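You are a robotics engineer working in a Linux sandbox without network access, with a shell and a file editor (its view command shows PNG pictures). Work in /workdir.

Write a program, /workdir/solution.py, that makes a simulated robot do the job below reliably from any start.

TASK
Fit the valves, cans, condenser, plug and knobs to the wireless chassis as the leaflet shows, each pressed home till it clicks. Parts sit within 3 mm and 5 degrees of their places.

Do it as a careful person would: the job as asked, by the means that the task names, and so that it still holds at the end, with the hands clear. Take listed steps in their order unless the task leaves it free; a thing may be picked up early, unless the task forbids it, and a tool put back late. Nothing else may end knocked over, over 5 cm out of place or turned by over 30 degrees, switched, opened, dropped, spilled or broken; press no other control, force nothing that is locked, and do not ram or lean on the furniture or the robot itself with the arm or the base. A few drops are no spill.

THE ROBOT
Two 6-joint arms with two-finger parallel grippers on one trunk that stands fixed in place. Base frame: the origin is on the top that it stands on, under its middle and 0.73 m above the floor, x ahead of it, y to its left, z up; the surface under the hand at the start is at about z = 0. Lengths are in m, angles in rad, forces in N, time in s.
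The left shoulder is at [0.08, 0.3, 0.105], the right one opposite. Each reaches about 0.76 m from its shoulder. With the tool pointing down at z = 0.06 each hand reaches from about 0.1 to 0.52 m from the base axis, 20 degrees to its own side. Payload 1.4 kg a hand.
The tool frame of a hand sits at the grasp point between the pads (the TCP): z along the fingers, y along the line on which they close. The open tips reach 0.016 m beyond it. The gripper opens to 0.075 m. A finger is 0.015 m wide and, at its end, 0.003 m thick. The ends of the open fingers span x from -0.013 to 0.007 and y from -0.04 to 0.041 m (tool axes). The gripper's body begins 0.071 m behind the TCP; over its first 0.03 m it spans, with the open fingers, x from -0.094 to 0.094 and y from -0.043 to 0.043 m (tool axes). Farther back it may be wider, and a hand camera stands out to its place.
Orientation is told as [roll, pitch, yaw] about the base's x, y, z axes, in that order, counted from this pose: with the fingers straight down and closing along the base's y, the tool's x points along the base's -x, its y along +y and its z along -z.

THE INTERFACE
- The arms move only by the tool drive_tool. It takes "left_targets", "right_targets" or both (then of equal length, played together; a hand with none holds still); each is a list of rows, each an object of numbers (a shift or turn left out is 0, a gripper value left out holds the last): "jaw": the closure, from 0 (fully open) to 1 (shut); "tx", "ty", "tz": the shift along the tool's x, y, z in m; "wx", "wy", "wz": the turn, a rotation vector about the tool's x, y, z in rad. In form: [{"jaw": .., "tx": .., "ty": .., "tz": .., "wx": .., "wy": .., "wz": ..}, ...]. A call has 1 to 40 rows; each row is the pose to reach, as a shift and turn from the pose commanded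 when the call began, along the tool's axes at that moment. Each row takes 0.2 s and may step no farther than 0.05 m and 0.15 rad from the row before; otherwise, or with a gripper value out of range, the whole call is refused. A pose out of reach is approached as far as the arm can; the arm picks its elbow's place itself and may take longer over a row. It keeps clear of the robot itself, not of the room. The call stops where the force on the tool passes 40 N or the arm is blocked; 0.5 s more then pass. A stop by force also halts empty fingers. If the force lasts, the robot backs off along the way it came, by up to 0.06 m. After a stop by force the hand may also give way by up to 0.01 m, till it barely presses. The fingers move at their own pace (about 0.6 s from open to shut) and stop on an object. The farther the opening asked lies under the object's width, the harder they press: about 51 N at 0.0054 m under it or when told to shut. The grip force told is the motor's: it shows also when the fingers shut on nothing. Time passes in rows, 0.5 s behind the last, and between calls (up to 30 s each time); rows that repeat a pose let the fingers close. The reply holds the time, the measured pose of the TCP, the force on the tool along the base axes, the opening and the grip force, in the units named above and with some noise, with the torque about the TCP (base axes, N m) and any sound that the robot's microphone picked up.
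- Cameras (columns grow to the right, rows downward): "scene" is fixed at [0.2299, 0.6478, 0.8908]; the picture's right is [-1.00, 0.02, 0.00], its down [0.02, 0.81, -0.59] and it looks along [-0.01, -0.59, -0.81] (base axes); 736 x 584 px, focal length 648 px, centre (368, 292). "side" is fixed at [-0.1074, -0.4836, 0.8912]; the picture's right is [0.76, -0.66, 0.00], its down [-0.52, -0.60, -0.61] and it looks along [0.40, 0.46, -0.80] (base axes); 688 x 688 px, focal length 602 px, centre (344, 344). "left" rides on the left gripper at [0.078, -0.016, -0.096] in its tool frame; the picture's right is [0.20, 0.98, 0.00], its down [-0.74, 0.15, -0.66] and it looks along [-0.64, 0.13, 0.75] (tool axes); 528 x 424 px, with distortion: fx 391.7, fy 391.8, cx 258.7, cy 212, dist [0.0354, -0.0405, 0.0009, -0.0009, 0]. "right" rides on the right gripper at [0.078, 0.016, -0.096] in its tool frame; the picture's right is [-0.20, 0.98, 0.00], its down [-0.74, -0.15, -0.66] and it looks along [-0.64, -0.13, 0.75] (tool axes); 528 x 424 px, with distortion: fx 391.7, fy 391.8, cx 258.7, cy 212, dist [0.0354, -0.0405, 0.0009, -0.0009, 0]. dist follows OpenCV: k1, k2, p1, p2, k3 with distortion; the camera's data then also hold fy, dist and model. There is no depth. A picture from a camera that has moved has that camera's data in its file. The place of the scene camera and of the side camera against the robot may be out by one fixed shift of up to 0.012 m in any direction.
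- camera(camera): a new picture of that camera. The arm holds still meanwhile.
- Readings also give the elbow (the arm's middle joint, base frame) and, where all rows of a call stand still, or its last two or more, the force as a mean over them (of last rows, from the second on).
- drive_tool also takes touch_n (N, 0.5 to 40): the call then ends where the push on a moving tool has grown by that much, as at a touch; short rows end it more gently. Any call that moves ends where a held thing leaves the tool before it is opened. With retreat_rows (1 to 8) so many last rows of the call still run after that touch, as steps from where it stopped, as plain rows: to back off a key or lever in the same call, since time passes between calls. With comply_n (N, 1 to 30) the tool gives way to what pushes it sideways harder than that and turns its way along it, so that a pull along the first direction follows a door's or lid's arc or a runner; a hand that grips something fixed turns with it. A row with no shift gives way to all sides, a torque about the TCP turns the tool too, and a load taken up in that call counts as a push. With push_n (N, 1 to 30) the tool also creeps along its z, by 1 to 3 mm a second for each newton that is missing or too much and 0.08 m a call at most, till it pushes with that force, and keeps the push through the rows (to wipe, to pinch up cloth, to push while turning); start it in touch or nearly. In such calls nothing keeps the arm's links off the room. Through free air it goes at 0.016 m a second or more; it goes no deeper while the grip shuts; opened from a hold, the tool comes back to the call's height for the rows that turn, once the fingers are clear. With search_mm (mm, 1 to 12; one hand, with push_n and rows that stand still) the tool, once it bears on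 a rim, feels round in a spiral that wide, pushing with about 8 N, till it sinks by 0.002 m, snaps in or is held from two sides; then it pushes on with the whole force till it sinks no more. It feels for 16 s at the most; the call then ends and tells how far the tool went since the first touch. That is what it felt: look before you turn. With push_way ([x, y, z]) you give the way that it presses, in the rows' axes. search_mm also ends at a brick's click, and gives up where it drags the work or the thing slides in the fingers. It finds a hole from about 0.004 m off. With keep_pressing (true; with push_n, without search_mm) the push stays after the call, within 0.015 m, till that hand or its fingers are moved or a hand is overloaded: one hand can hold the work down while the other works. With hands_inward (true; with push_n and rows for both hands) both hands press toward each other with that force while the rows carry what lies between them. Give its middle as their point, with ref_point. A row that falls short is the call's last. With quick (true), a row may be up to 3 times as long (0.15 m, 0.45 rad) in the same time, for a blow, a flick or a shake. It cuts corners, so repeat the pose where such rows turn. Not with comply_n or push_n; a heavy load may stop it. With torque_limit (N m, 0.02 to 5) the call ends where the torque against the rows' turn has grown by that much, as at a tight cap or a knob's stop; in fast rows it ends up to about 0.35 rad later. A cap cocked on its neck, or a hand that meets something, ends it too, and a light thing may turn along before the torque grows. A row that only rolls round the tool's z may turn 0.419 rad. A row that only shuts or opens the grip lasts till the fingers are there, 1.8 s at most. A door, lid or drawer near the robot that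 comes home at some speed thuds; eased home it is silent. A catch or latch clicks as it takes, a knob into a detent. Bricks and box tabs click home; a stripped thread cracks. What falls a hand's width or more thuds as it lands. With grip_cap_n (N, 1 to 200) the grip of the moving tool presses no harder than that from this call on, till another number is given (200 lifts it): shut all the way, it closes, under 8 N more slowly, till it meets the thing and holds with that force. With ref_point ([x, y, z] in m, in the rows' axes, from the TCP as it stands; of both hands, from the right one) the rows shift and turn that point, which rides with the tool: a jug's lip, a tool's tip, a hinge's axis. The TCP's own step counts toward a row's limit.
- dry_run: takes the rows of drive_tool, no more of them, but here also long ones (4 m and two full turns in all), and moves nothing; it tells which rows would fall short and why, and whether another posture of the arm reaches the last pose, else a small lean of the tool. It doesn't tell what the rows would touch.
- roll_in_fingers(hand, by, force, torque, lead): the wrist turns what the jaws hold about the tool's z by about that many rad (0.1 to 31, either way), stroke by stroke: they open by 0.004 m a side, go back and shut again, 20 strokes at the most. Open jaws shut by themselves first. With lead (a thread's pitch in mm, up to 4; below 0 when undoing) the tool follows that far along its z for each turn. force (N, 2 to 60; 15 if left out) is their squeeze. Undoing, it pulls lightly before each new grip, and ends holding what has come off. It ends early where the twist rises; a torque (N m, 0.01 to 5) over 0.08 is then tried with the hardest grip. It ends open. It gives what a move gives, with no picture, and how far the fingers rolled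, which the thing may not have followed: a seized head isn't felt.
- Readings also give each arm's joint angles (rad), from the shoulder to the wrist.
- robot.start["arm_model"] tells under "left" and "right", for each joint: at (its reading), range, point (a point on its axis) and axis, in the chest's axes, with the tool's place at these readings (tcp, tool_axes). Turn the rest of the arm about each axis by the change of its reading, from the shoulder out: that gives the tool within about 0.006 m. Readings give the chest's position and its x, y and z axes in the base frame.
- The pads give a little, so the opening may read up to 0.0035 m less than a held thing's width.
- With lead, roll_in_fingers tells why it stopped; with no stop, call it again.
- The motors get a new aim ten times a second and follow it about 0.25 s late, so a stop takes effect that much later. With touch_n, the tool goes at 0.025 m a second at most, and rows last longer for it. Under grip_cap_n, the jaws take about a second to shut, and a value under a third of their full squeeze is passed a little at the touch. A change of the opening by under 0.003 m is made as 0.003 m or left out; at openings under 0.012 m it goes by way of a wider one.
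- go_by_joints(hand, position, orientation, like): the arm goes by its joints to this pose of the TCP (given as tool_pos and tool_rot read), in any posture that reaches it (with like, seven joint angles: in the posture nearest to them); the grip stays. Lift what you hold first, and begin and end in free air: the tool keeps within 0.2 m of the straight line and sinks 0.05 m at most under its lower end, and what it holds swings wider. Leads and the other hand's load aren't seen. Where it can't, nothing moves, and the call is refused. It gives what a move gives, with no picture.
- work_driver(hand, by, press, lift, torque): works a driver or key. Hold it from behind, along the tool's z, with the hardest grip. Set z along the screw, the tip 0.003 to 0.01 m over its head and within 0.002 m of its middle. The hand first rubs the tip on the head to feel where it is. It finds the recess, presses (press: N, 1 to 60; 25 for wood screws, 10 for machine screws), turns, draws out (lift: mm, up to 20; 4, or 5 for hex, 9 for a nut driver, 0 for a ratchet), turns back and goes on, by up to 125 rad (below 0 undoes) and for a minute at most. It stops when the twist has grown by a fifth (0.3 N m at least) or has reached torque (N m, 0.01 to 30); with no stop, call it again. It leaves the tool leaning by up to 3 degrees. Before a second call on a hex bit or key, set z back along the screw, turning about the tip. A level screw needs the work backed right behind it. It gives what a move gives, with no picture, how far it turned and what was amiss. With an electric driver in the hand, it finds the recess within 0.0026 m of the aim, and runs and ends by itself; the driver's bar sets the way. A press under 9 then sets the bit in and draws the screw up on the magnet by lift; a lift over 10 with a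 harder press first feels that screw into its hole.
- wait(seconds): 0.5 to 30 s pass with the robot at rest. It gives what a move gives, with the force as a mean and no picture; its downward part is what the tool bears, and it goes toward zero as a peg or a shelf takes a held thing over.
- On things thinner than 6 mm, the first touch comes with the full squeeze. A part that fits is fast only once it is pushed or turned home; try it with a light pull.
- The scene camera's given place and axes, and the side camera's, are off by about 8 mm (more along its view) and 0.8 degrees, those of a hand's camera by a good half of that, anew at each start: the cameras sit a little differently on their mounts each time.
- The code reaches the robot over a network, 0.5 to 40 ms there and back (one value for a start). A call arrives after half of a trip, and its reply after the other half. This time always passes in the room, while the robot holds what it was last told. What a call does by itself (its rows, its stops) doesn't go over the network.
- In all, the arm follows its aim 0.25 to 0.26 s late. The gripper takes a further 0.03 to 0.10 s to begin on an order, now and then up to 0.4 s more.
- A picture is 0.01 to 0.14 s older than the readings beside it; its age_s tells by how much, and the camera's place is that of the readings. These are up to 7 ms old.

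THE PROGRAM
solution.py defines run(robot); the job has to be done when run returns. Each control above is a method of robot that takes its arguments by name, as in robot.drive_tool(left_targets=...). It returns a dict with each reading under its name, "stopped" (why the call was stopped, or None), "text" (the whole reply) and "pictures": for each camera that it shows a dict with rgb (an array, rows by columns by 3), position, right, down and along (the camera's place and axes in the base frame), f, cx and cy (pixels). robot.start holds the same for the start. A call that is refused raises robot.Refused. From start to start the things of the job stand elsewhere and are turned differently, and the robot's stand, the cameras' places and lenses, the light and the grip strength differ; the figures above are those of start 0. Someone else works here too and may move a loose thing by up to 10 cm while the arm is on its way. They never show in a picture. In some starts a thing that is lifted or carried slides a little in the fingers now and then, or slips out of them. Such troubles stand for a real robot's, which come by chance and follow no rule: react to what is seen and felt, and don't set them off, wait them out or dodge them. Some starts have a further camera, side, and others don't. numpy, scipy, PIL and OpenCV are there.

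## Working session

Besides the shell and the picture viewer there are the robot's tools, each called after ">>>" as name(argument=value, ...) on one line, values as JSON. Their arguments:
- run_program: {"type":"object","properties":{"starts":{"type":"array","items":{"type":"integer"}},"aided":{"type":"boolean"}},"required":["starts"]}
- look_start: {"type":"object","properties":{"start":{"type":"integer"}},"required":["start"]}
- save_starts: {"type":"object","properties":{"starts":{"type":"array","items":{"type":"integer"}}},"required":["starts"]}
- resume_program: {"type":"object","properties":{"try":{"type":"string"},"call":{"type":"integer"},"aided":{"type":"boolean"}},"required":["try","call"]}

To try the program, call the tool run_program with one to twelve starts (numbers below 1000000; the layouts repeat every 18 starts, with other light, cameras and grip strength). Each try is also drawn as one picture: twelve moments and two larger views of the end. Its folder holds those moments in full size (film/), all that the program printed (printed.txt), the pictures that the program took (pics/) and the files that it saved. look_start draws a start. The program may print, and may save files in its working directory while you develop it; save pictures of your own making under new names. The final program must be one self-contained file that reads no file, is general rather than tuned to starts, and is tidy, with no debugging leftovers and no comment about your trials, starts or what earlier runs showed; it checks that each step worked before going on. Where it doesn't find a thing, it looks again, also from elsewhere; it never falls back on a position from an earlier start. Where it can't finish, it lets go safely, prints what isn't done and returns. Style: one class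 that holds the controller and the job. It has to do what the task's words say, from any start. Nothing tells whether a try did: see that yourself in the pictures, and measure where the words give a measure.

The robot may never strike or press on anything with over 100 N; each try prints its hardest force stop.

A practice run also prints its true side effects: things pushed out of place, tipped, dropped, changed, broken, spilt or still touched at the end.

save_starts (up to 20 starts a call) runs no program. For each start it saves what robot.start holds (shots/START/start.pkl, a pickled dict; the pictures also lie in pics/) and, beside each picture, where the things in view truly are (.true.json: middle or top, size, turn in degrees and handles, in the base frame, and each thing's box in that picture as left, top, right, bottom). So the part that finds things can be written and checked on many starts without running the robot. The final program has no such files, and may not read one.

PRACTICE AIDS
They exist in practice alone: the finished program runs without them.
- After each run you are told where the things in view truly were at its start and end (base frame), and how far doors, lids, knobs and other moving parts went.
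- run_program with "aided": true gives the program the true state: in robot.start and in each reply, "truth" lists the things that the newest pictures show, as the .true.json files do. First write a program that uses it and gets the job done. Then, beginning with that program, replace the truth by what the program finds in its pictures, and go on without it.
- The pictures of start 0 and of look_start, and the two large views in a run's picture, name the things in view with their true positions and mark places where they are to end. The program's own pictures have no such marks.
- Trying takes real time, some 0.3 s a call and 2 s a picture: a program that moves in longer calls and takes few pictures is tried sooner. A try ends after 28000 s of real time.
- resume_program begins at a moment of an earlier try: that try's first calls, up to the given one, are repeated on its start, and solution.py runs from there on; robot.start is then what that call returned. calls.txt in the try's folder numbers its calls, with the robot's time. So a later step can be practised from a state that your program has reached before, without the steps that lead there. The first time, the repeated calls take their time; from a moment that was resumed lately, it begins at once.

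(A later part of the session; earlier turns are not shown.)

```bash
cd /workdir; cat src/a_base.py; cat src/f_job.py
```

```text
"""Fits the cans, condenser, valves, plug and knobs to the wireless chassis, in the leaflet's order.

The chassis is a known shape, so each hand camera is calibrated on it, together with its arm. Parts
are found by colour and outline in several views. A lying part is passed from one hand to the other
to bring it upright. It is lined up with its place by eye, and pressed till it clicks.
"""
import functools
import itertools
from types import SimpleNamespace as Record

import cv2
import numpy as np
from scipy import ndimage
from scipy.optimize import least_squares
from scipy.sparse.csgraph import dijkstra
from scipy.spatial import ConvexHull
from scipy.spatial.distance import cdist
from scipy.spatial.transform import Rotation

MM = 0.001
SIDES = {"left": 1, "right": -1}
OTHER = {"left": "right", "right": "left"}
CORNERS = np.array(list(itertools.product((-1, 1), repeat=3)))


# ---- Poses are 4 x 4 matrices; these helpers take whole arrays of them ----

def shift(x=0.0, y=0.0, z=0.0):
    offset = np.stack(np.broadcast_arrays(x, y, z), -1)
    pose = np.tile(np.eye(4), offset.shape[:-1] + (1, 1))
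    pose[..., :3, 3] = offset
    return pose


def turn(axis, angle):
    i, j = {"x": (1, 2), "y": (2, 0), "z": (0, 1)}[axis]
    pose = np.tile(np.eye(4), np.shape(angle) + (1, 1))
    pose[..., i, i] = pose[..., j, j] = np.cos(angle)
    pose[..., j, i] = np.sin(angle)
    pose[..., i, j] = -np.sin(angle)
    return pose


def inverse(pose):
    result = np.zeros_like(pose)
    result[..., :3, :3] = np.swapaxes(pose[..., :3, :3], -1, -2)
    result[..., :3, 3:] = -result[..., :3, :3] @ pose[..., :3, 3:]
    result[..., 3, 3] = 1
    return result


def place(pose, points):
    return points @ np.swapaxes(pose[..., :3, :3], -1, -2) + pose[..., None, :3, 3]


def from_vector(vector):
    """The pose given by a shift and a rotation vector."""
    pose = shift(*np.moveaxis(vector[..., :3], -1, 0))
    pose[..., :3, :3] = Rotation.from_rotvec(vector[..., 3:]).as_matrix()
    return pose


def to_vector(pose):
    return np.concatenate([pose[..., :3, 3], Rotation.from_matrix(pose[..., :3, :3]).as_rotvec()], -1)


def along(axis):
    """A turn that takes z to this axis by the shortest way."""
    heading = np.arctan2(axis[..., 1], axis[..., 0])
    return turn("z", heading) @ turn("y", np.arccos(np.clip(axis[..., 2], -1, 1))) @ turn("z", -heading)


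def origin_of(pose):
    return shift(*np.moveaxis(pose[..., :3, 3], -1, 0))


def on_table(pose):
    return shift(*pose[:2, 3]) @ turn("z", np.arctan2(pose[1, 0], pose[0, 0]))


def camera_pose(picture):
    pose = shift(*picture["position"])
    pose[:3, :3] = Rotation.from_matrix(np.c_[picture["right"], picture["down"], picture["along"]]).as_matrix()
    return pose


def tool_reading(reply, hand):
    pose = shift(*reply[hand + "_tool_pos"])
    pose[:3, :3] = Rotation.from_euler("xyz", reply[hand + "_tool_rot"]).as_matrix()
    return pose @ turn("y", np.pi)


def grid(*axes):
    return [values.ravel() for values in np.meshgrid(*axes, indexing="ij")]


def norm(vectors):
    return np.linalg.norm(vectors, axis=-1)


def unit(vectors):
    return vectors / (norm(vectors)[..., None] + 1e-12)


def circle_of(count):
    return np.arange(count) * 2 * np.pi / count


# ---- The arms. Joints: swing, shoulder, elbow, wrist pitch, wrist yaw, roll ----

DOWN, UP = turn("y", np.pi), np.array([0, 0, 1.0])
UPPER_ARM, FOREARM, FOREARM_BEND, WRIST_LINK = 0.264, 0.25224, 0.24017, 0.0741
SHOULDER = np.array([0.02, 0.105])
WRIST_TO_TCP = shift(0.044, 0, 0.1662)
JOINT_LOW = np.array([-2.4, -1.53, 0.035, -1.536, -1.536, -2.059])
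JOINT_HIGH = np.array([2.4, 2.059, 3.054, 1.536, 1.536, 2.059])
FRICTION = np.array([7, 5.7, 6.5, 11.5, 11, 10]) * 1e-3  # rad by which a joint stops short
LOAD_FRICTION = np.array([0, 2.15, 2, 5, 6, 0]) * 1e-3   # and more for each N m that it bears
SCATTER = np.array([1.6, 2.1, 2.6, 3, 1.8, 1.8]) * 1e-3  # rad by which that varies
PLAY = np.array([3, 0.3, 0.5, 1, 1.3, 1.4]) * 1e-3       # rad by which a link trails its motor
STIFFNESS = np.array([80, 80, 80, 10, 10, 10.0])         # N m / rad
JOINT_REACH = np.array([0.42, 0.42, 0.4, 0.26, 0.19, 0.13])  # m that the gripper goes for a rad, at most
ERROR_SPREAD = np.array([16, 12, 12, 45, 30, 40, 4, 4, 5, 6, 5, 5, 4, 4, 4, 8, 15, 6]) * 1e-3
JOINT_SETS = np.array(list(itertools.product((0, 1), repeat=6)))
SIGHTING_POINT = shift(z=0.12)
BERTH, FAR = 0.02, 0.035                                 # the gap kept in free air; gaps are told up to FAR


def arm_base(hand):
    return shift(0.06, 0.3 * SIDES[hand], 0)


def rest_posture(hand):
    return np.array([0.45 * SIDES[hand], -0.3, 1.35, 1.3, 0, 0])


def arm_frames(joints):
    """Frames of the upper arm, forearm, wrist link and tool, counted from the arm's base."""
    swing, shoulder, elbow, pitch, yaw, roll = np.moveaxis(joints, -1, 0)
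    upper = turn("z", swing) @ shift(SHOULDER[0], 0, SHOULDER[1]) @ turn("y", shoulder)
    fore = upper @ shift(z=UPPER_ARM) @ turn("y", elbow - FOREARM_BEND)
    wrist = fore @ shift(z=FOREARM) @ turn("y", pitch + FOREARM_BEND) @ shift(z=WRIST_LINK)
    return upper, fore, wrist, wrist @ turn("x", -yaw) @ turn("z", roll) @ WRIST_TO_TCP


def probed(joints):
    """These joints, and then with each one turned a hundredth of a mrad farther."""
    return joints[..., None, :] + 1e-5 * np.eye(7, 6, -1)


def loads_on(joints):
    """The torque that each joint bears from the arm's weight."""
    _, fore, wrist, tool = arm_frames(probed(joints))
    energy = (9.8 * fore + 6.9 * wrist + 9.8 * tool @ shift(-0.03, 0, -0.11))[..., 2, 3]
    return (energy[..., 1:] - energy[..., :1]) / 1e-5


def solve_joints(tool):
    """Joints for a tool pose counted from the arm's base, and their distance from any limit."""
    wrist = tool @ inverse(WRIST_TO_TCP)
    swing = np.arctan2(wrist[..., 1, 3], wrist[..., 0, 3])
    wrist = turn("z", -swing) @ wrist
    yaw = np.arcsin(np.clip(wrist[..., 1, 2], -1, 1))
    lean = np.pi + np.arctan2(-wrist[..., 0, 2], -wrist[..., 2, 2])
    rolled = turn("x", yaw) @ turn("y", -lean) @ wrist
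    out = wrist[..., 0, 3] - WRIST_LINK * np.sin(lean) - SHOULDER[0]
    up = wrist[..., 2, 3] - WRIST_LINK * np.cos(lean) - SHOULDER[1]
    stretch = (out ** 2 + up ** 2 - UPPER_ARM ** 2 - FOREARM ** 2) / (2 * UPPER_ARM * FOREARM)
    bend = np.arccos(np.clip(stretch, -1, 1))
    shoulder = np.arctan2(out, up) - np.arctan2(FOREARM * np.sin(bend), UPPER_ARM + FOREARM * np.cos(bend))
    elbow = bend + FOREARM_BEND
    joints = np.stack([swing, shoulder, elbow, lean - shoulder - elbow, yaw,
                       np.arctan2(rolled[..., 1, 0], rolled[..., 0, 0])], -1)
    margin = np.minimum(joints - JOINT_LOW, JOINT_HIGH - joints).min(-1)
    return joints, np.minimum(margin, (bend - 0.35) / 2)


# ---- Shapes: convex pieces, each of one colour, and edges drawn on them. Sizes are given in mm ----

# Logarithms of a tone's red and blue against its green and of its lightness, then how far its
# strength, hue and lightness stray.
COLOURS = {
    "table": (-0.055, -0.05, -0.55, 0.012, 0.012, 0.2), "wood": (0.116, -0.168, -0.47, 0.032, 0.013, 0.2),
    "deck": (0, -0.015, -0.45, 0.025, 0.013, 0.28), "paper": (0.01, -0.015, -0.2, 0.025, 0.013, 0.2),
    "steel": (0.01, -0.01, -0.4, 0.05, 0.014, 0.28), "glass": (0, -0.003, -0.43, 0.027, 0.013, 0.15),
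    "grey": (0, 0.023, -0.5, 0.022, 0.013, 0.17), "black": (0.04, -0.015, -0.92, 0.05, 0.028, 0.2),
    "cream": (0.031, -0.09, -0.2, 0.032, 0.015, 0.16), "gold": (0.113, -0.45, -0.55, 0.085, 0.028, 0.2),
    "copper": (0.19, -0.214, -0.64, 0.065, 0.022, 0.19), "brown": (0.2, -0.11, -0.88, 0.085, 0.03, 0.25),
    "red": (0.47, -0.042, -0.6, 0.09, 0.035, 0.2), "green": (-0.33, -0.2, -0.62, 0.11, 0.035, 0.2),
    "blue": (-0.2, 0.25, -0.56, 0.08, 0.03, 0.2), "other": (0.1, -0.1, -0.6, 0.25, 0.2, 0.4),
}


def turned(profile, at=(0, 0), sides=32):
    """The corners of a piece of revolution, from its (radius, height) pairs."""
    angle = circle_of(sides)
    return MM * np.vstack([np.c_[at[0] + radius * np.cos(angle), at[1] + radius * np.sin(angle),
                                 np.full(sides, height)] for radius, height in profile])


def block(xs, ys, zs):
    return MM * np.array(list(itertools.product(xs, ys, zs)), float)


def ring_edge(radius, height, at=(0, 0), count=40):
    """Points on an edge, each with the edge's direction."""
    angle = circle_of(count)
    return np.c_[turned([(radius, height)], at, count), -np.sin(angle), np.cos(angle), np.zeros(count)]


def flat_edge(xs, ys, height, spacing):
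    edges, corners = [], np.array([(xs[i], ys[j], height) for i, j in ((0, 0), (1, 0), (1, 1), (0, 1))], float)
    for start, end in zip(corners, np.roll(corners, -1, 0)):
        count = max(2, round(norm(end - start) / spacing))
        share = (np.arange(count)[:, None] + 0.8) / (count + 0.6)
        edges.append(np.c_[MM * (start + share * (end - start)), np.tile(unit(end - start), (count, 1))])
    return np.vstack(edges)


def piece(colour, corners, fillet=0, outlined=True):
    """Its faces tell what it hides; its box or cylinder, with rounded edges, tells what it touches."""
    low, high = corners.min(0), corners.max(0)
    faces = ConvexHull(corners[::2] if len(corners) >= 64 else corners).equations
    faces = faces[np.unique(np.round(faces * [20, 20, 20, 1000]), axis=0, return_index=True)[1]]
    return Record(colour=list(COLOURS).index(colour), corners=corners, faces=faces, outlined=outlined,
                  round=len(corners) > 8, centre=(low + high) / 2, half=(high - low) / 2, fillet=fillet * MM)


def make_shape(pieces, edges=(), **facts):
    corners = np.vstack([each.corners for each in pieces])
    low, high = corners.min(0), corners.max(0)
    facts.setdefault("round", False)
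    return Record(pieces=pieces, edges=np.vstack(edges) if len(edges) else np.zeros((0, 6)),
                  bounds=Record(centre=(low + high) / 2, half=(high - low) / 2, round=False, fillet=0), **facts)


def with_part(shape, part_shape, pose):
    """A shape with a part fixed on it."""
    added = [piece(list(COLOURS)[each.colour], place(pose, each.corners), each.fillet / MM, outlined=False)
             for each in part_shape.pieces]
    return make_shape(shape.pieces + added, [shape.edges])


def gap_to(solid, points):
    """How far points lie outside a piece's box or cylinder."""
    offset = np.abs(points - solid.centre)
    if solid.round:
        beyond = np.stack([np.hypot(offset[..., 0], offset[..., 1]), offset[..., 2]], -1) - solid.half[1:]
    else:
        beyond = offset - solid.half
    beyond += solid.fillet
    return norm(np.maximum(beyond, 0)) + np.minimum(beyond.max(-1), 0) - solid.fillet


def valve_shape(radius, length, base, bulb):
    dome = [(radius * np.cos(angle), length - radius * (1 - np.sin(angle))) for angle in np.radians([0, 40, 72, 89])]
    return make_shape([piece(base, turned([(11.7, 0), (12.6, 1), (12.6, 20)])),
                       piece(bulb, turned([(12, 20), (radius, 33.5)] + dome), fillet=0.8 * radius)],
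                      length=length * MM, round=True, sides=[[(12.6, 0), (12.6, 20), (12.6, 22), (radius, 33.5)] + dome])


def knob_shape(radius, cap, colour):
    return make_shape([piece(colour, turned([(radius - 1, 0), (radius, 15.5), (radius - 3, 19)]), fillet=2),
                       piece("gold", turned([(cap, 17), (cap, 19.7)]), outlined=False)], [ring_edge(cap, 19.4, count=24)],
                      length=20 * MM, round=True, sides=[[(radius, 0), (radius, 16), (radius - 3, 20)]])


def chassis_shape():
    pieces = [piece("deck", block((-150, 150), (-95, 95), (35, 40)), outlined=False),
              piece("black", block((-150, 150), (-95, 95), (0, 36)), outlined=False),
              piece("black", block((75.3, 139.7), (46.6, 81.4), (40, 80))),
              piece("copper", block((91.5, 123.5), (39, 89), (48, 72))),
              piece("copper", block((98.2, 131.8), (-72.8, -55.2), (40, 50.7))),
              piece("steel", turned([(18.7, 40), (18.7, 50.7)], (25, 63)))]
    edges = [flat_edge((-149.4, 149.4), (-94.6, 94.6), 40, 4.5), ring_edge(15.3, 50.7, (25, 63)),
             flat_edge((92.2, 122.8), (57.7, 70.3), 80, 2.5),
             ring_edge(1.9, 50.7, (107.5, -64), 8), ring_edge(1.9, 50.7, (122.5, -64), 8)]
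    for x in (-120, -60, 0, 60, 120):
        pieces.append(piece("brown", turned([(17.5, 40), (17.5, 50.9)], (x, 0))))
        edges += [ring_edge(13.1, 50.9, (x, 0)), flat_edge((x - 15, x + 15), (-26, -20), 40, 2.5)]
    for x in (-115, -45):
        pieces += [piece("copper", turned([(15.9, 40), (15.9, 44.4)], (x, 63))),
                   piece("copper", turned([(6.5, 44.4), (6.5, 75.4)], (x, 63), 16))]
        pieces += [piece("copper", turned([(7, z - 2.5), (9, z), (7, z + 2.5)], (x, 63), 16)) for z in (56.6, 70.6)]
    for x in (-110, -35, 40):
        pieces += [piece("gold", turned([(6.9, 40), (6.9, 45.8)], (x, -64), 16)),
                   piece("steel", turned([(2.9, 45.8), (2.9, 57)], (x, -64), 12))]
    return make_shape(pieces, edges)


def board_shape(half_width, fittings, edges=()):
    board = piece("wood", block((-half_width, half_width), (-110, 110), (0, 10)), outlined=False)
    return make_shape([board] + fittings, [flat_edge((-half_width, half_width), (-110, 110), 10, 4.5), *edges])


HOLDERS = [(-42, -75), (42, -75), (0, 0), (-42, 75), (42, 75)]
FIXTURES = {
    "chassis": chassis_shape(),
    "valve board": board_shape(80, [piece("wood", turned([(18, 10), (18, 19)], at)) for at in HOLDERS],
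                               [ring_edge(14, 19, at) for at in HOLDERS]),
    "knob board": board_shape(95, [piece("copper", block((43.2, 76.8), (-8.8, 8.8), (10, 20.7)))]),
    "leaflet": make_shape([piece("paper", block((-211, 211), (0, 303), (-4, 0)), outlined=False),
                           piece("paper", np.vstack([block((-211, 211), (0, 303), [-4]), block((-211, 211), [100], [-175])]),
                                 outlined=False)], [flat_edge((-211, 211), (3, 303), 0, 6)]),
}
LEAFLET_SLOPE = np.radians(60)
LEAFLET_FOOT = make_shape([piece("paper", block((-211, 211), (5, 40), (-4, 0)))])
ARM_FOOT = make_shape([piece("black", block((-36, 36), (-100, 100), (0, 20))),
                       piece("black", turned([(45, 20), (45, 140)]), fillet=10)])
CAMERA_POLE = make_shape([piece("black", turned([(55, 0), (55, 90)])), piece("black", turned([(30, 90), (30, 900)]))])

# sides: the (half width, height) pairs that the fingers meet, closing along the part's y and, if that differs, its x.
SHAPES = {
    "can": make_shape([piece("steel", turned([(19, 0), (19, 50), (17, 52)]))],
                      [ring_edge(16.5, 0), ring_edge(17, 52), ring_edge(4, 52, count=10)],
                      length=52 * MM, round=True, sides=[[(19, 0), (19, 50), (17, 52)]]),
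    "condenser": make_shape([piece("steel", turned([(14, 0), (15, 1), (15, 12)])),
                             piece("blue", turned([(15.1, 12), (15.1, 55)])),
< truncated lines 319-405 >
...-1, 0], FINGER[0, 0] - z)], -1)
    gaps = norm(np.maximum(beyond, 0)) + np.minimum(beyond.max(-1), 0)
    return (np.min([gaps] + [gap_to(each, balls[..., :3]) for each in PALM], 0) - radius).min(-1)


def part_balls(shape):
    return np.array([(*corner, 0) for each in shape.pieces for corner in each.corners[::4 if each.round else 1]])


def place_balls(pose, balls):
    centres = place(pose, balls[..., :3])
    return np.concatenate([centres, np.broadcast_to(balls[..., 3:], centres.shape[:-1] + (1,))], -1)


def gap_between(balls, others):
    """The least gap between two sets of balls, for each of a row of postures."""
    apart = balls[..., :3] @ np.swapaxes(-2 * others[..., :3], -1, -2)
    apart += (balls[..., :3] ** 2).sum(-1)[..., None] + (others[..., :3] ** 2).sum(-1)[..., None, :]
    return (np.sqrt(np.maximum(apart, 0)) - balls[..., 3:] - others[..., None, :, 3]).min((-1, -2))


# Balls that fill the upper arm, forearm and wrist link, in their own frames.
LINK_BALLS = [MM * np.array(balls, float) for balls in (
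    [(0, 0, z, 38) for z in range(0, 240, 34)] + [(0, 0, 264, 50)],
    [(x, 0, z, 36) for x, z in ((35, 25), (55, 55), (45, 90), (36, 125), (26, 160), (16, 195), (8, 225))]
    + [(0, y, 252, 36) for y in (-15, 15)],
    [(-x, 0, z, 38) for x, z in ((55, -5), (72, -5), (55, -25))])]

    # ---- Handling parts ----

    def opening_for(self, hand, part, tool, width):
        """As wide an opening as there is room for beside a part, on the way to a grip or from it."""
        stand_offs, other = np.arange(0.002, 0.0095, 0.001), OTHER[hand]
        path = tool @ shift(z=-np.arange(0, 0.05, 0.006))
        fingers = place_balls(path[:, None], finger_balls(width + 2 * stand_offs, FINE_MARKS))
        to_other = gap_to_gripper(place_balls(inverse(self.tool(other)), fingers), np.array(self.arms[other].opening), 0)
        gaps = np.minimum(self.gap_to_things(fingers, self.things(but=[part])), to_other).min(0)
        return min(width + 2 * stand_offs[gaps > np.minimum(gaps[0], stand_offs) - 0.0005].max(), FULL_OPENING)

    def take(self, hand, part, tool, width):
        """Brings the open hand to a grip, looking at the part on the way, and closes it."""
        arm, grip, seen = self.arms[hand], inverse(part.pose) @ tool, part.pose
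        self.set_jaws(hand, self.opening_for(hand, part, tool, width))
        self.approach(hand, tool @ shift(z=-APPROACH), [-tool[:3, 2], UP])
        for back in (0.032, 0.01):
            view = self.look(hand)
            spread = (0.0025, 0.0025, 0.0025, 0.05, 0.05, 1e-4 if part.shape.round else 0.05)
            seen = self.see_part(view, part, seen, seen @ shift(z=part.shape.length / 2), spread)
            if self.tell_ends(part, [view], seen):
                raise Trouble("the can is the other way round")
            self.settle(hand, seen @ grip @ shift(z=-back - 0.022), 0.002)
            self.slide(hand, seen @ grip @ shift(z=-back))
            self.settle(hand, seen @ grip @ shift(z=-back), 0.0012, free=back > 0.02)
        self.slide(hand, seen @ grip, 0.004)
        self.settle(hand, seen @ grip, 0.0012, 2, free=False)
        miss = to_vector(inverse(seen @ grip) @ self.tool(hand))
        if miss[2] < -0.005:
            raise Trouble(f"the fingers didn't get round the {part.name}")
        self.set_jaws(hand, 0)
        if not -0.007 < arm.opening - width < 0.004:
            raise Trouble(f"the grip on the {part.name} is wrong")
        if part.hand:
            self.arms[part.hand].part = None
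        part.hand, arm.part, arm.grip = hand, part, grip @ from_vector(miss * (1, 0, 1, 0, 1, 0))
        self.note(self.reply)

    def let_go(self, hand, part):
        arm = self.arms[hand]
        if part.hand == hand:
            part.hand = arm.part = None
        self.set_jaws(hand, self.opening_for(hand, part, self.tool(hand), arm.opening + 0.0015))

    def check_grip(self, hand, view=None):
        """Sees how the part sits in the fingers. Tells how far it is from where it was thought to be."""
        arm, view = self.arms[hand], view or self.look(hand)
        part, tool = arm.part, self.tool(hand)
        seen = self.see_part(view, part, part.pose, tool, (0.003, 0.001, 0.003, 0.02, 0.1, 0.02))
        slid = norm(place(seen, part_balls(part.shape)[:, :3]) - place(part.pose, part_balls(part.shape)[:, :3])).max()
        part.pose, arm.grip = seen, inverse(seen) @ tool
        if self.tell_ends(part, [view], seen):
            raise Trouble("the can is the other way round")
        return slid

    def pick(self, part, plan):
        if not np.isfinite(plan.cost):
            raise Trouble(f"there is no way to grip the {part.name}")
        self.park(OTHER[plan.hand])
        part.tried.append((plan.hand, plan.tool))
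        self.take(plan.hand, part, plan.tool, plan.width)
        self.slide(plan.hand, shift(z=LIFT) @ self.tool(plan.hand))
        self.back_out(plan.hand)
        self.check_grip(plan.hand)

    def pass_on(self, part, passing):
        """Gives a part to the other hand, unless it has slid on the way."""
        giver, taker = part.hand, OTHER[part.hand]
        self.park(taker)
        self.travel(giver, self.joints_for(giver, passing.pose @ self.arms[giver].grip)[0])
        if self.check_grip(giver) < 0.003:
            self.take(taker, part, part.pose @ passing.second, passing.width)
            self.let_go(giver, part)
            self.slide(giver, self.tool(giver) @ shift(z=-APPROACH))
            self.back_out(giver)
            self.park(giver)
            self.check_grip(taker)

    def set_aside(self, part, count=8000):
        """Stands or lays the held part on a free patch of the table."""
        hand, arm, shape = part.hand, self.arms[part.hand], part.shape
        middles = self.random.uniform((0.13, -0.44, 0.005), (0.48, 0.44, 0.005), (count, 3))
        poses = shift(*middles.T) @ turn("z", self.random.uniform(0, 2 * np.pi, count))
        poses = poses @ self.random.choice(stances_of(shape), count) @ self.random.choice(spins_of(shape, 24), count)
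        poses = shift(z=-place(poses, part_balls(shape)[:, :3])[..., 2].min(-1)) @ poses
        things, rise = self.things(), np.round(poses[:, 2, 2])
        free = [gap_to(each.shape.bounds, place(inverse(each.pose), middles)) for each in [*things, *self.stands.values(), self.pole]]
        free = np.min(free + [self.gap_to_clutter(np.c_[middles, np.zeros(count)][:, None])], 0)
        costs = 3 * tightness(free - np.maximum(shape.length / 2 * (rise == 0), 0.02), 0.04, 0.005) + 1 - rise
        costs[(rise != 0) & (not shape.round) | (rise < 0) & ("valve" in part.name)] = np.inf
        paths = shift(z=[0, 0.006, 0.02, LIFT]) @ (poses @ arm.grip)[:, None]
        best = self.path_costs(hand, paths, np.full(count, arm.opening), things, costs, 1)
        if not np.isfinite(best.costs[0]):
            raise Trouble(f"there is no room to put the {part.name} down")
        self.park(OTHER[hand])
        pose = poses[best.index[0]]
        self.approach(hand, shift(z=0.025) @ pose @ arm.grip, [UP])
        self.check_grip(hand)
        self.slide(hand, shift(z=0.005) @ pose @ arm.grip)
        self.lower(hand, pose, 0.003, -0.006)
        self.let_go(hand, part)
        part.pose = pose
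        self.back_out(hand)

    # ---- Putting parts in ----

    def see_seat(self, hand, seat):
        """Where the hand's camera shows a seat; it also checks the grip."""
        view = self.look(hand)
        self.check_grip(hand, view)
        return self.see_chassis(view) @ seat, view

    def lower(self, hand, goal, start, end):
        """Lowers the held part over a pose in short steps between two heights, till it rests on something."""
        arm = self.arms[hand]
        self.settle(hand, shift(z=start) @ goal @ arm.grip, 0.0006, 5)
        for height in np.arange(start - 0.003, end, -0.003):
            self.nudge(hand, self.steps_to(hand, shift(z=height) @ goal @ arm.grip))
            if (inverse(goal) @ arm.part.pose)[2, 3] > height + 0.004:
                break

    def see_seated(self, view, part, goal, height):
        """How a part stands against its seat, given that its foot is over that seat's middle at about this height."""
        guess = goal @ shift(z=height) @ along((inverse(goal) @ part.pose)[:3, 2])
        spread = (0.0004, 0.0004, 0.0015, 0.04, 0.04, 1e-4 if part.shape.round else 0.04)
        self.pinned = inverse(goal) @ self.see_part(view, part, guess, guess, spread)
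        return self.pinned

    def set_upright(self, hand, seat, step):
        """Sets the held part upright about its foot. Tells whether that foot seems to be in its place."""
        for last in (False, False, False, True):
            goal, view = self.see_seat(hand, seat)
            part = self.arms[hand].part
            miss = (inverse(goal) @ part.pose)[:3, 3]
            if miss[2] > step.rest or norm(miss[:2]) > 0.004:
                return False
            stance = self.see_seated(view, part, goal, miss[2])
            if last or norm(stance[:2, 2]) < 0.025:
                return True
            foot = goal @ origin_of(stance)
            tool = foot @ inverse(along(stance[:3, 2])) @ inverse(foot) @ self.tool(hand)
            for _ in range(2):
                self.nudge(hand, self.steps_to(hand, tool), TOUCH)

    def press(self, hand, clicks):
        """Presses the held part down harder and harder, till it clicks. The drop at the click may stop the arm."""
        try:
            for force in PRESSES:
                if self.clicks == clicks:
                    self.nudge(hand, force=force)
        except Trouble:
            if self.clicks == clicks:
                raise

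    def put_in(self, part, step, tool):
        """Lines the held part up with its seat, lowers it in and presses it home."""
        hand, arm, clicks = part.hand, self.arms[part.hand], self.clicks
        seat = inverse(self.chassis.pose) @ tool @ inverse(arm.grip)
        part.tried.append((hand, tool))
        self.park(OTHER[hand])
        self.travel(hand, self.joints_for(hand, self.way_out(hand, shift(z=step.clear + 0.015) @ tool, [UP]))[0])
        for height in sorted({step.clear + 0.007, step.entry + 0.007}, reverse=True):
            goal, _ = self.see_seat(hand, seat)
            above = max((inverse(goal) @ part.pose)[2, 3], height)
            self.settle(hand, shift(z=above) @ goal @ arm.grip, 0.0015, 3)
            self.slide(hand, shift(z=height) @ goal @ arm.grip)
            self.settle(hand, shift(z=height) @ goal @ arm.grip, 0.001, 3)
        for offset in (0, 0.002, -0.002):
            goal, view = self.see_seat(hand, seat)
            away = unit((goal[:3, 3] - view.camera[:3, 3]) * (1, 1, 0))
            self.lower(hand, shift(*offset * away) @ goal, step.entry + 0.003, -0.002)
            self.nudge(hand, force=TOUCH)
            if self.set_upright(hand, seat, step):
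                self.press(hand, clicks)
            self.nudge(hand)
            if self.clicks > clicks:
                break
            self.slide(hand, shift(z=step.entry + 0.007) @ goal @ arm.grip, 0.004)
        else:
            raise Trouble(f"the {part.name} didn't click")
        self.let_go(hand, part)
        view = self.look(hand)
        stance = self.see_seated(view, part, self.see_chassis(view) @ seat, 0)
        self.chassis.shape = with_part(self.chassis.shape, part.shape, step.seat)
        self.parts = [other for other in self.parts if other is not part]
        self.undone = [other for other in self.undone if other is not step]
        self.back_out(hand)

    # ---- The job ----

    def in_the_way(self, part):
        """The loose part that most hinders the fingers at this one, if any does much."""
        def cost(but):
            return min(self.pick_costs(hand, part, grips_of(part.name), but).costs.min() for hand in SIDES)

        near = [other for other in self.things(but=[part, *self.fixtures.values()])
                if norm(other.pose[:3, 3] - part.pose[:3, 3]) < 0.15]
        costs = [cost([]) - 2] + [cost([other]) for other in near]
        return [None, *near][np.argmin(costs)]

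    def work_on(self, step):
        """One try at a step of the leaflet."""
        part = min((part for part in self.parts if part.name == step.name),
                   key=lambda part: (not part.hand, part.pose is None, len(part.tried)))
        if self.chassis_doubted:
            self.find_chassis_again(OTHER[part.hand or "right"])
        for other in self.parts:
            if other.hand and other is not part:
                self.set_aside(other)
        if not part.hand:
            if part.pose is not None:
                self.inspect(part)
            if part.pose is None:
                self.seek(part)
                return
            plan = self.plan(part, step)
            other = plan.cost > ASIDE_COST and self.in_the_way(part)
            if other:
                self.pick(other, self.plan(other))
                return
            self.pick(part, plan)
        for _ in range(4):
            plan = self.plan(part, step)
            if plan.put is not None:
                self.put_in(part, step, plan.put)
                return
            if not plan.passing:
                break
            self.pass_on(part, plan.passing)
        self.set_aside(part)

    def recover(self):
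        """Notes what has been dropped, and draws both hands out into free air."""
        self.note(self.robot.wait(seconds=1))
        for hand, arm in sorted(self.arms.items(), key=lambda each: bool(each[1].part)):
            self.reset_aim(hand)
            if arm.part and arm.opening < 0.004:
                self.lose(arm.part)
            if not arm.part and self.reply[hand + "_finger_force"] > 5:
                self.set_jaws(hand, arm.opening + 0.01)
            self.back_out(hand)

    def attempt(self, work, *arguments):
        try:
            work(*arguments)
        except (Trouble, self.robot.Refused) as trouble:
            print(f"Trouble: {trouble}.")
            if work != self.recover:
                self.attempt(self.recover)

    def wake(self):
        for hand in SIDES:
            self.reset_aim(hand)
            self.slide(hand, shift(-0.03, 0, 0.06) @ self.tool(hand) @ turn("y", -0.25), 0.02)

    def do_job(self):
        self.attempt(self.wake)
        for _ in range(3):
            if self.clutter is None:
                self.attempt(self.survey_table)
        for step in 2 * STEPS if self.clutter is not None else ():
            for _ in range(7):
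                if any(step is other for other in self.undone):
                    self.attempt(self.work_on, step)
        for part in self.parts:
            if part.hand:
                self.attempt(self.set_aside, part)
        for hand in SIDES:
            self.attempt(self.park, hand)
        print("Not fitted: " + ", ".join(step.name for step in self.undone) if self.undone else "All parts are fitted.")
```

```bash
cd /workdir; sed -n 315,410p src/a_base.py
```

```text
                      [ring_edge(16.5, 0), ring_edge(17, 52), ring_edge(4, 52, count=10)],
                      length=52 * MM, round=True, sides=[[(19, 0), (19, 50), (17, 52)]]),
    "condenser": make_shape([piece("steel", turned([(14, 0), (15, 1), (15, 12)])),
                             piece("blue", turned([(15.1, 12), (15.1, 55)])),
                             piece("steel", turned([(15, 55), (15, 58), (13, 60)]))], [ring_edge(13, 60)],
                            length=60 * MM, round=True, sides=[[(15, 0), (15, 58), (13, 60)]]),
    "red valve": valve_shape(16, 78, "black", "red"),
    "gold valve": valve_shape(17, 86, "black", "gold"),
    "grey valve": valve_shape(15, 68, "black", "grey"),
    "slim glass valve": valve_shape(14.5, 88, "cream", "glass"),
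    "fat glass valve": valve_shape(20, 80, "green", "glass"),
    "plug": make_shape([piece("black", block((-7, 7), (-14, 14), (10, 30)))]
                       + [piece("gold", turned([(1.2, 0), (1.9, 1.5), (1.9, 10)], (0, y), 12)) for y in (-7.5, 7.5)],
                       length=30 * MM, sides=[[(0, 9), (half, 10), (half, 30)] for half in (14, 7)]),
    "brown knob": knob_shape(13.5, 6, "brown"),
    "cream knob": knob_shape(19, 8.5, "cream"),
}

# The leaflet's steps: the part, where its foot ends on the chassis, and how far over that seat the
# foot may rest before the press, enters its place and clears it.
STEPS = [Record(name=name, seat=shift(*MM * np.array(foot)) @ turn("z", np.pi / 2), rest=MM * rest, entry=MM * entry,
                clear=MM * clear) for name, foot, (rest, entry, clear) in (
    ("can", (-115, 63, 40), (4, 5, 36)), ("can", (-45, 63, 40), (4, 5, 36)),
    ("condenser", (25, 63, 40), (10, 12, 12)),
    ("red valve", (-120, 0, 42), (11, 10, 10)), ("gold valve", (-60, 0, 42), (11, 10, 10)),
    ("grey valve", (0, 0, 42), (11, 10, 10)),
    ("slim glass valve", (60, 0, 42), (11, 10, 10)), ("fat glass valve", (120, 0, 42), (11, 10, 10)),
    ("plug", (115, -64, 41), (11, 10, 10)),
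    ("brown knob", (-110, -64, 46), (10, 12, 12)), ("cream knob", (-35, -64, 46), (10, 12, 12)),
    ("brown knob", (40, -64, 46), (10, 12, 12)))]

# ---- The gripper, in the tool's frame, and the arm's links ----

FULL_OPENING = 0.075
# Sections of a finger: (z, back x, front x, thickness).
FINGER = MM * np.array([(-68, -94, 18, 26), (-56, -93, 17, 26), (-47, -66, 15, 21), (-36, -48, 13, 16.5),
                        (-15, -29, 9, 9.5), (0, -17, 7, 6), (15.5, -4, 4, 3)])


def finger_section(z):
    return [np.interp(z, FINGER[:, 0], FINGER[:, column]) for column in (1, 2, 3)]


def finger_marks(heights, spacing):
    """Points over both fingers, closer together toward the tips: x, side, whether outside, thickness, z."""
    marks = []
    for z in MM * np.array(heights):
        back, front, thick = finger_section(z)
        xs = np.linspace(back, front, 2 + int((front - back) / MM / (spacing if z > -12 * MM else 2 * spacing)))
        marks += [(x, side, outside, thick, z) for x in xs for outside in (0, 1) for side in (-1, 1)]
    return np.array(marks).T


FINE_MARKS = finger_marks([15.5, 10, 4, -3, -11, -20, -30, -42, -56], 10)
COARSE_MARKS = finger_marks([15.5, 0, -18, -38, -56], 20)


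def finger_balls(opening, marks=COARSE_MARKS, swept=0.0):
    """The fingers at each opening, as balls of no size; their outsides lie farther out by what they sweep."""
    x, side, outside, thick, z = marks
    y = side * (np.asarray(opening)[..., None] / 2 + outside * (thick + swept))
    return np.stack(np.broadcast_arrays(x, y, z, 0.0), -1)


def finger_pieces(opening):
    return [piece("black", np.array([(x, side * (opening / 2 + y), z) for z, back, front, thick in FINGER[k:k + 2]
                                     for x in (back, front) for y in (0, thick)]))
            for side in (-1, 1) for k in range(len(FINGER) - 1)]


def palm_balls(hand):
    """Balls (x, y, z, radius) that fill the palm, its motors and the camera on its rod."""
    aside = -17 * SIDES[hand]
    balls = [(x, y, -73, 15) for x in np.linspace(-82, 6, 6) for y in np.linspace(-31, 31, 4)]
    balls += [(-44, 0, z, 32) for z in (-105, -130, -155, -175)] + [(-82, y, -98, 16) for y in (-20, 0, 20)]
    balls += [(x, aside * (x + 20) / 105, -112, 9) for x in (0, 15, 30, 45, 60)] + [(86, aside, -106, 21)]
    return MM * np.array(balls, float)


PALM = [piece("black", corners, fillet) for corners, fillet in (
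    (block((-97, 21), (-46, 46), (-88, -57)), 4), (turned([(33, -205), (33, -80)], (-44, 0)), 0),
    (block((-20, 105), (-34, 34), (-126, -88)), 10))]


def gap_to_gripper(balls, opening, swept):
    """The least gap between each set of balls, given in the tool's frame, and the gripper."""
    x, y, z, radius = np.moveaxis(balls, -1, 0)
    back, front, thick = finger_section(z)
    aside = np.abs(y) - opening[..., None] / 2
    beyond = np.stack([np.maximum(0.75 * (back - x), x - front), np.maximum(-aside, aside - thick - swept),
                       np.maximum(z - FINGER[-1, 0], FINGER[0, 0] - z)], -1)
    gaps = norm(np.maximum(beyond, 0)) + np.minimum(beyond.max(-1), 0)
    return (np.min([gaps] + [gap_to(each, balls[..., :3]) for each in PALM], 0) - radius).min(-1)


def part_balls(shape):
```

```bash
cd /workdir; cat src/c_motion.py
```

```text
class Trouble(Exception):
    """A step didn't go as planned; the job looks round and tries again."""


class Assembler:
    """Drives both arms and does the job."""

    def __init__(self, robot):
        self.robot, self.random = robot, np.random.default_rng(0)
        self.arms = {hand: Record(
            joints=None, aim=None, aim_known=False, lag=np.zeros(6), friction=np.ones(6),
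            mount=inverse(tool_reading(robot.start, hand)) @ camera_pose(robot.start["pictures"][hand]),
            errors=np.zeros(18), cast_odds=[], opening=FULL_OPENING, part=None, grip=None) for hand in SIDES}
        self.stands = {hand: Record(shape=ARM_FOOT, pose=arm_base(hand)) for hand in SIDES}
        self.pole = Record(shape=CAMERA_POLE, pose=np.eye(4))
        self.fixtures = {name: Record(name=name, shape=shape, pose=None, hand=None) for name, shape in FIXTURES.items()}
        self.parts = [Record(name=step.name, shape=SHAPES[step.name], pose=None, last_seen=None, hand=None,
                             rating=0.0, votes=0.0, tried=[]) for step in STEPS]
        self.chassis, self.sightings, self.clutter, self.clicks = self.fixtures["chassis"], [], None, 0
        self.chassis_doubted, self.undone = False, list(STEPS)
        self.note(robot.start)

    # ---- Where the arms are. Errors: joint offsets, the camera's mount, the arm's stand ----

    def note(self, reply):
        self.reply = reply
        heard = str(reply.get("heard"))
        self.clicks += heard.count("snap") + heard.count("click") - heard.count("pop")
        for hand, arm in self.arms.items():
            arm.opening = reply[hand + "_opening"]
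            self.note_pose(hand, tool_reading(reply, hand))

    def note_pose(self, hand, reading):
        arm, joints = self.arms[hand], solve_joints(inverse(arm_base(hand)) @ reading)[0]
        if arm.joints is not None:
            moved = joints - arm.joints
            arm.lag = np.clip(arm.lag - moved * (np.abs(moved) > 0.0015), -PLAY, PLAY)
        arm.joints = joints
        if arm.part:
            arm.part.pose = self.tool(hand) @ inverse(arm.grip)

    def frames(self, hand, joints, errors=None):
        errors = self.arms[hand].errors if errors is None else errors
        base = arm_base(hand) @ from_vector(errors[12:])
        return [base @ frame for frame in arm_frames(joints + errors[:6])]

    def tool(self, hand):
        return self.frames(hand, self.arms[hand].joints + self.arms[hand].lag)[3]

    def camera(self, hand, joints, errors=None):
        errors = self.arms[hand].errors if errors is None else errors
        return self.frames(hand, joints, errors)[3] @ self.arms[hand].mount @ from_vector(errors[6:12])

    def joints_for(self, hand, tools):
        """The joints that put the tool there, and how far they stay from their limits."""
        errors = self.arms[hand].errors
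        joints, margin = solve_joints(inverse(arm_base(hand) @ from_vector(errors[12:])) @ tools)
        joints = joints - errors[:6]
        return joints, np.minimum(margin, np.minimum(joints - JOINT_LOW, JOINT_HIGH - joints).min(-1))

    # ---- Room ----

    def things(self, but=()):
        return [thing for thing in [*self.fixtures.values(), *self.parts]
                if thing.pose is not None and not thing.hand and not any(thing is other for other in but)]

    def gap_to_things(self, balls, things):
        """The least gap between each set of balls and the table or any of the things."""
        centres, radii = balls[..., :3].reshape(-1, 3), balls[..., 3].ravel()
        gaps = np.minimum(centres[:, 2] - radii, FAR)
        for thing in things:
            tall = place(thing.pose, thing.shape.bounds.centre + thing.shape.bounds.half * CORNERS)
            low, high = tall.min(0) - FAR - 0.04, tall.max(0) + FAR + 0.04
            near = np.flatnonzero((centres[:, 2] < high[2]) & (centres[:, 1] > low[1]) & (centres[:, 1] < high[1]))
            local = place(inverse(thing.pose), centres[near])
            close = gap_to(thing.shape.bounds, local) - radii[near] < gaps[near]
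            near, local = near[close], local[close]
            for each in thing.shape.pieces if len(near) else ():
                gaps[near] = np.minimum(gaps[near], gap_to(each, local) - radii[near])
        return gaps.reshape(balls.shape[:-1]).min(-1)

    def hand_balls(self, hand, opening=None):
        """The gripper in the tool's frame; as it is now, with what it holds, if no opening is given."""
        arm = self.arms[hand]
        balls = [finger_balls(arm.opening if opening is None else opening), palm_balls(hand)]
        if opening is None and arm.part:
            balls.append(place_balls(inverse(arm.grip), part_balls(arm.part.shape)))
        return np.vstack(balls)

    def arm_balls(self, hand, joints, hand_balls):
        return [place_balls(frame, balls) for frame, balls in zip(self.frames(hand, joints), LINK_BALLS + [hand_balls])]

    def own_room(self, hand, joints):
        """The gap between the gripper and the robot's body, less what the robot keeps free by itself."""
        upper, *_, gripper = self.arm_balls(hand, joints, self.hand_balls(hand, FULL_OPENING)[::2])
        gaps = [(gap_to(each, place(inverse(body.pose), gripper[..., :3])) - gripper[..., 3]).min(-1)
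                for body in (self.stands[hand], self.pole) for each in body.shape.pieces]
        return np.min([gap_between(gripper, upper), *gaps], 0) - 0.012

    def room(self, hand, joints, hand_balls, things, other_joints=None):
        """The least gap that the arm leaves to the things, to itself and to the other arm, for each posture."""
        upper, fore, wrist, gripper = self.arm_balls(hand, joints, hand_balls)
        moving = np.concatenate([upper[..., 4:, :], fore, wrist, gripper], -2)
        gap = self.gap_to_things(moving, things + [self.pole, self.stands[OTHER[hand]]])
        gap = np.min([gap, self.gap_to_things(gripper, [self.stands[hand]]), self.own_room(hand, joints)], 0)
        if other_joints is not None:
            other = np.vstack(self.arm_balls(OTHER[hand], other_joints, self.hand_balls(OTHER[hand])))
            middle = moving[..., :3].mean(-2)
            other = other[cdist(other[:, :3], middle.reshape(-1, 3)).min(1) < 0.45]
            if len(other):
                gap = np.minimum(gap, gap_between(moving, other))
        return gap

    def free_room(self, hand, joints):
        """The room for the arm as it is now. Till the table is surveyed, it keeps high and back."""
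        balls = self.hand_balls(hand)
        gap = self.room(hand, joints, balls, self.things(), self.arms[OTHER[hand]].joints)
        x, y, z, radius = np.moveaxis(np.concatenate(self.arm_balls(hand, joints, balls)[1:], -2), -1, 0)
        if self.fixtures["leaflet"].pose is None:
            gap = np.minimum(gap, (0.87 * (0.44 - x) + 0.5 * z - radius).min(-1))
        return np.minimum(gap, self.gap_to_clutter(np.stack([x, y, z, radius], -1)))

    def gap_to_clutter(self, balls):
        """The least gap between each set of balls and whatever else lies on the table."""
        if self.clutter is None:
            return (balls[..., 2] - balls[..., 3]).min(-1) - 0.1
        index = np.clip(np.round((balls[..., :3] - FIRST_CELL) / CELL), 0, np.subtract(CELLS, 1)).astype(int)
        outside = np.maximum(norm(balls[..., :3] - FIRST_CELL - CELL * index) - CELL, 0)
        gaps = self.clutter[tuple(np.moveaxis(index, -1, 0))]
        return (np.where(gaps > 0, np.hypot(gaps, outside), gaps + outside) - balls[..., 3]).min(-1)

    # ---- Moves ----

    def drive(self, hand, aims, opening=None, pace=1.0):
        """Leads the motors through these aims, in rows as short as they need to be."""
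        arm, rows = self.arms[hand], []
        for start, end in zip([arm.aim, *aims], aims):
            tools = arm_frames(np.linspace(start, end, 9))[3]
            steps = to_vector(inverse(tools[:-1]) @ tools[1:])
            length = 8 * max(norm(steps[:, :3]).max() / 0.045, norm(steps[:, 3:]).max() / 0.135)
            rows += list(np.linspace(start, end, 2 + int(length / pace))[1:])
        jaw = {} if opening is None else {"jaw": float(np.clip(1 - opening / FULL_OPENING, 0, 1))}
        for first in range(0, len(rows), 20):
            chunk = np.array(rows[first:first + 20])
            steps = to_vector(inverse(arm_frames(arm.aim)[3]) @ arm_frames(chunk)[3]).tolist()
            targets = [dict(zip(("tx", "ty", "tz", "wx", "wy", "wz"), step), **jaw) for step in steps]
            self.note(self.robot.drive_tool(**{hand + "_targets": targets}))
            arm.aim = chunk[-1]
            if self.reply["stopped"] or "out of reach" in self.reply["text"]:
                reason = self.reply["stopped"] or "a pose was out of reach"
                self.reset_aim(hand)
                raise Trouble(reason)
            if arm.part and arm.opening < 0.004:
                raise Trouble(f"the {arm.part.name} slipped out")

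    def reset_aim(self, hand):
        """Rows count from the pose last commanded, which a stop leaves unknown; this commands a known one."""
        arm = self.arms[hand]
        arm.aim, arm.aim_known = arm.joints, False
        pose = arm_base(hand) @ arm_frames(arm.aim)[3]
        try:
            self.note(self.robot.go_by_joints(
                hand=hand, position=pose[:3, 3].tolist(), like=self.reply[hand + "_joint angles"],
                orientation=Rotation.from_matrix(pose[:3, :3] @ DOWN[:3, :3]).as_euler("xyz").tolist()))
            arm.aim_known = not self.reply["stopped"]
        except self.robot.Refused:
            pass

    def route(self, hand, goal):
        """Postures that lead to the goal through free air, or None."""
        start = self.arms[hand].joints
        tight = self.free_room(hand, np.array([start, goal]))
        nodes, checked = np.array([start, goal]), {}
        for scatter in (0, 0.25, 0.5, 0.8):
            if scatter:
                ends = np.array([start, goal, (start + goal) / 2, rest_posture(hand)])
                extra = np.repeat(ends, 40, 0) + self.random.normal(0, scatter, (160, 6)) * (0.6, 0.6, 0.6, 1, 1, 1)
                extra = np.clip(extra, JOINT_LOW + 0.1, JOINT_HIGH - 0.08)
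                extra = extra[solve_joints(arm_frames(extra)[3])[1] > 0.05]
                nodes = np.vstack([nodes, extra[self.free_room(hand, extra) > 1.5 * BERTH]])
            costs = cdist(nodes * JOINT_REACH, nodes * JOINT_REACH) + 0.02
            for (i, j), clear in checked.items():
                costs[i, j] *= clear
            for _ in range(120):
                before = dijkstra(costs, indices=0, return_predecessors=True)[1]
                if before[1] < 0:
                    break
                chain = [1]
                while chain[0]:
                    chain.insert(0, before[chain[0]])
                for i, j in zip(chain, chain[1:]):
                    if (i, j) not in checked:
                        checked[i, j] = self.is_clear(hand, nodes[i], nodes[j], [start, goal], tight)
                    if not checked[i, j]:
                        costs[i, j] = 0
                        break
                else:
                    return nodes[chain[1:]]
        return None

    def is_clear(self, hand, start, end, ends, tight):
        """Whether a straight way keeps its berth; near ends that have less, it needs no more than they have."""
        way = np.linspace(start, end, 3 + int(np.abs(end - start) @ JOINT_REACH / 0.02))
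        needed = np.minimum(tight, BERTH) - 0.002 + 0.1 * np.abs(way[:, None] - ends) @ JOINT_REACH
        return bool((self.free_room(hand, way) >= np.minimum(needed.min(1), BERTH)).all())

    def travel(self, hand, goal):
        route = self.route(hand, goal)
        if route is None:
            raise Trouble(f"no free way for the {hand} arm")
        self.follow(hand, route)

    def follow(self, hand, route):
        """Goes along a route, easing into each of its postures."""
        arm, aims = self.arms[hand], []
        for start, end in zip([arm.joints, *route], route):
            lead = self.lead(hand, end, np.clip((end - start) / 0.02, -1, 1))
            last = max(0.0, 1 - 0.03 / (np.abs(end - start) @ JOINT_REACH + 1e-9))
            aims += [start + lead, start + last * (end - start) + lead, end + lead, end + lead]
        self.drive(hand, aims, pace=0.8)
        if not arm.aim_known:
            self.reset_aim(hand)

    def way_out(self, hand, tool, ways):
        """The nearest pose in free air that lies along one of these straight ways from a pose of the tool."""
        lengths = np.arange(0, 0.125, 0.01)
        tools = shift(*np.moveaxis(unit(np.array(ways))[:, None] * lengths[:, None], -1, 0)) @ tool
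        joints, margin = self.joints_for(hand, tools)
        room = self.free_room(hand, joints)
        worth = np.minimum(room, BERTH + 0.004) + 2 * np.minimum.accumulate(np.minimum(room, BERTH), 1) - 0.01 * lengths
        worth[:, 1:][np.minimum.accumulate(margin[:, 1:], 1) < 0.03] = -np.inf
        return tools.reshape(-1, 4, 4)[worth.argmax()]

    def approach(self, hand, tool, ways):
        """Travels to free air near a pose, then comes in along one of these ways out."""
        self.travel(hand, self.joints_for(hand, self.way_out(hand, tool, ways))[0])
        self.slide(hand, tool)

    def back_out(self, hand):
        """Draws the hand out into free air: at first upward if it holds a part, else backward."""
        back = -self.tool(hand)[:3, 2]
        for ways in ([UP if self.arms[hand].part else back], [UP, UP + back, back]):
            self.slide(hand, self.way_out(hand, self.tool(hand), ways))

    def park(self, hand):
        if np.abs(self.arms[hand].joints - rest_posture(hand)).max() > 0.06:
            self.travel(hand, rest_posture(hand))

    def lead(self, hand, joints, ways):
        """How far beyond these joints the motors must aim, for each to get there moving its way."""
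        loads = loads_on(joints)
        return ways * (FRICTION + LOAD_FRICTION * np.abs(loads)) * self.arms[hand].friction + 0.0004 * loads

    def press_lead(self, hand, joints, grips):
        """How far beyond these joints the motors must aim, for each newton that presses a part down on its foot."""
        heights = (self.frames(hand, probed(joints))[3] @ inverse(grips)[..., None, :, :])[..., 2, 3]
        return (heights[..., :1] - heights[..., 1:]) / 1e-5 / STIFFNESS

    def steps_to(self, hand, tool):
        """Joint steps to a near pose. Each joint that moves lands a little off, so no more move than is worth it."""
        arm = self.arms[hand]
        points = self.frames(hand, probed(arm.joints))[3] @ (inverse(arm.grip) if arm.part else np.eye(4))
        slopes = (to_vector(inverse(points[0]) @ points[1:]) / 1e-5 * (1, 1, 0.5, 0.06, 0.06, 0.04)).T
        miss = slopes @ (self.joints_for(hand, tool)[0] - arm.joints - arm.lag)
        steps = JOINT_SETS * (np.linalg.pinv(slopes * JOINT_SETS[:, None]) @ miss)
        return steps[np.argmin(norm(steps @ slopes.T - miss) ** 2 + JOINT_SETS @ (SCATTER * norm(slopes.T)) ** 2)]

    def nudge(self, hand, steps=np.zeros(6), force=0.0):
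        """Moves some joints a little and eases the others, pressing the held part down with that force."""
        arm, ways = self.arms[hand], np.sign(steps)
        goal = arm.joints + np.abs(ways) * arm.lag + steps + ways * PLAY
        aim = goal + self.lead(hand, goal, ways) + (force * self.press_lead(hand, arm.joints, arm.grip) if force else 0)
        self.drive(hand, [(arm.aim + aim) / 2, aim, aim], pace=0.4)
        return ways * (goal - arm.joints)

    def settle(self, hand, tool, within=0.001, tries=4, free=True):
        """Brings the tool, or the foot of the part in it, close to a near pose. In free air it learns the friction."""
        arm = self.arms[hand]
        point = inverse(arm.grip) if arm.part else np.eye(4)
        for _ in range(tries):
            miss, steps = to_vector(inverse(tool @ point) @ self.tool(hand) @ point), self.steps_to(hand, tool)
            if not steps.any() or norm(miss[:3] * (1, 1, 0.6)) < within and norm(miss[3:]) < 18 * within:
                return
            short = self.nudge(hand, steps)
            arm.friction = np.clip(arm.friction + 8 * free * np.clip(short, -0.005, 0.005), 0.4, 2.5)

    def slide(self, hand, tool, step=0.008):
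        """Moves the tool along a straight line."""
        start = self.tool(hand)
        way = to_vector(inverse(start) @ tool)
        length = max(norm(way[:3]), 0.15 * norm(way[3:]))
        if length < 0.003:
            return
        joints, margin = self.joints_for(hand, start @ from_vector(np.linspace(0, 1, 2 + int(length / step))[:, None] * way))
        if margin[1:].min() < min(margin[0], 0) - 0.005:
            raise Trouble("a straight move leaves the arm's reach")
        rate = np.clip(np.diff(joints, axis=0) / 0.0007, -1, 1)
        lead = self.lead(hand, joints[1:], rate) + rate * PLAY
        aims = [joints[0] + lead[0], *(joints[1:] + lead), joints[-1] + lead[-1]]
        self.drive(hand, np.clip(aims, JOINT_LOW - 0.03, JOINT_HIGH + 0.03))

    def set_jaws(self, hand, opening):
        self.drive(hand, [self.arms[hand].aim] * 4, opening)
```

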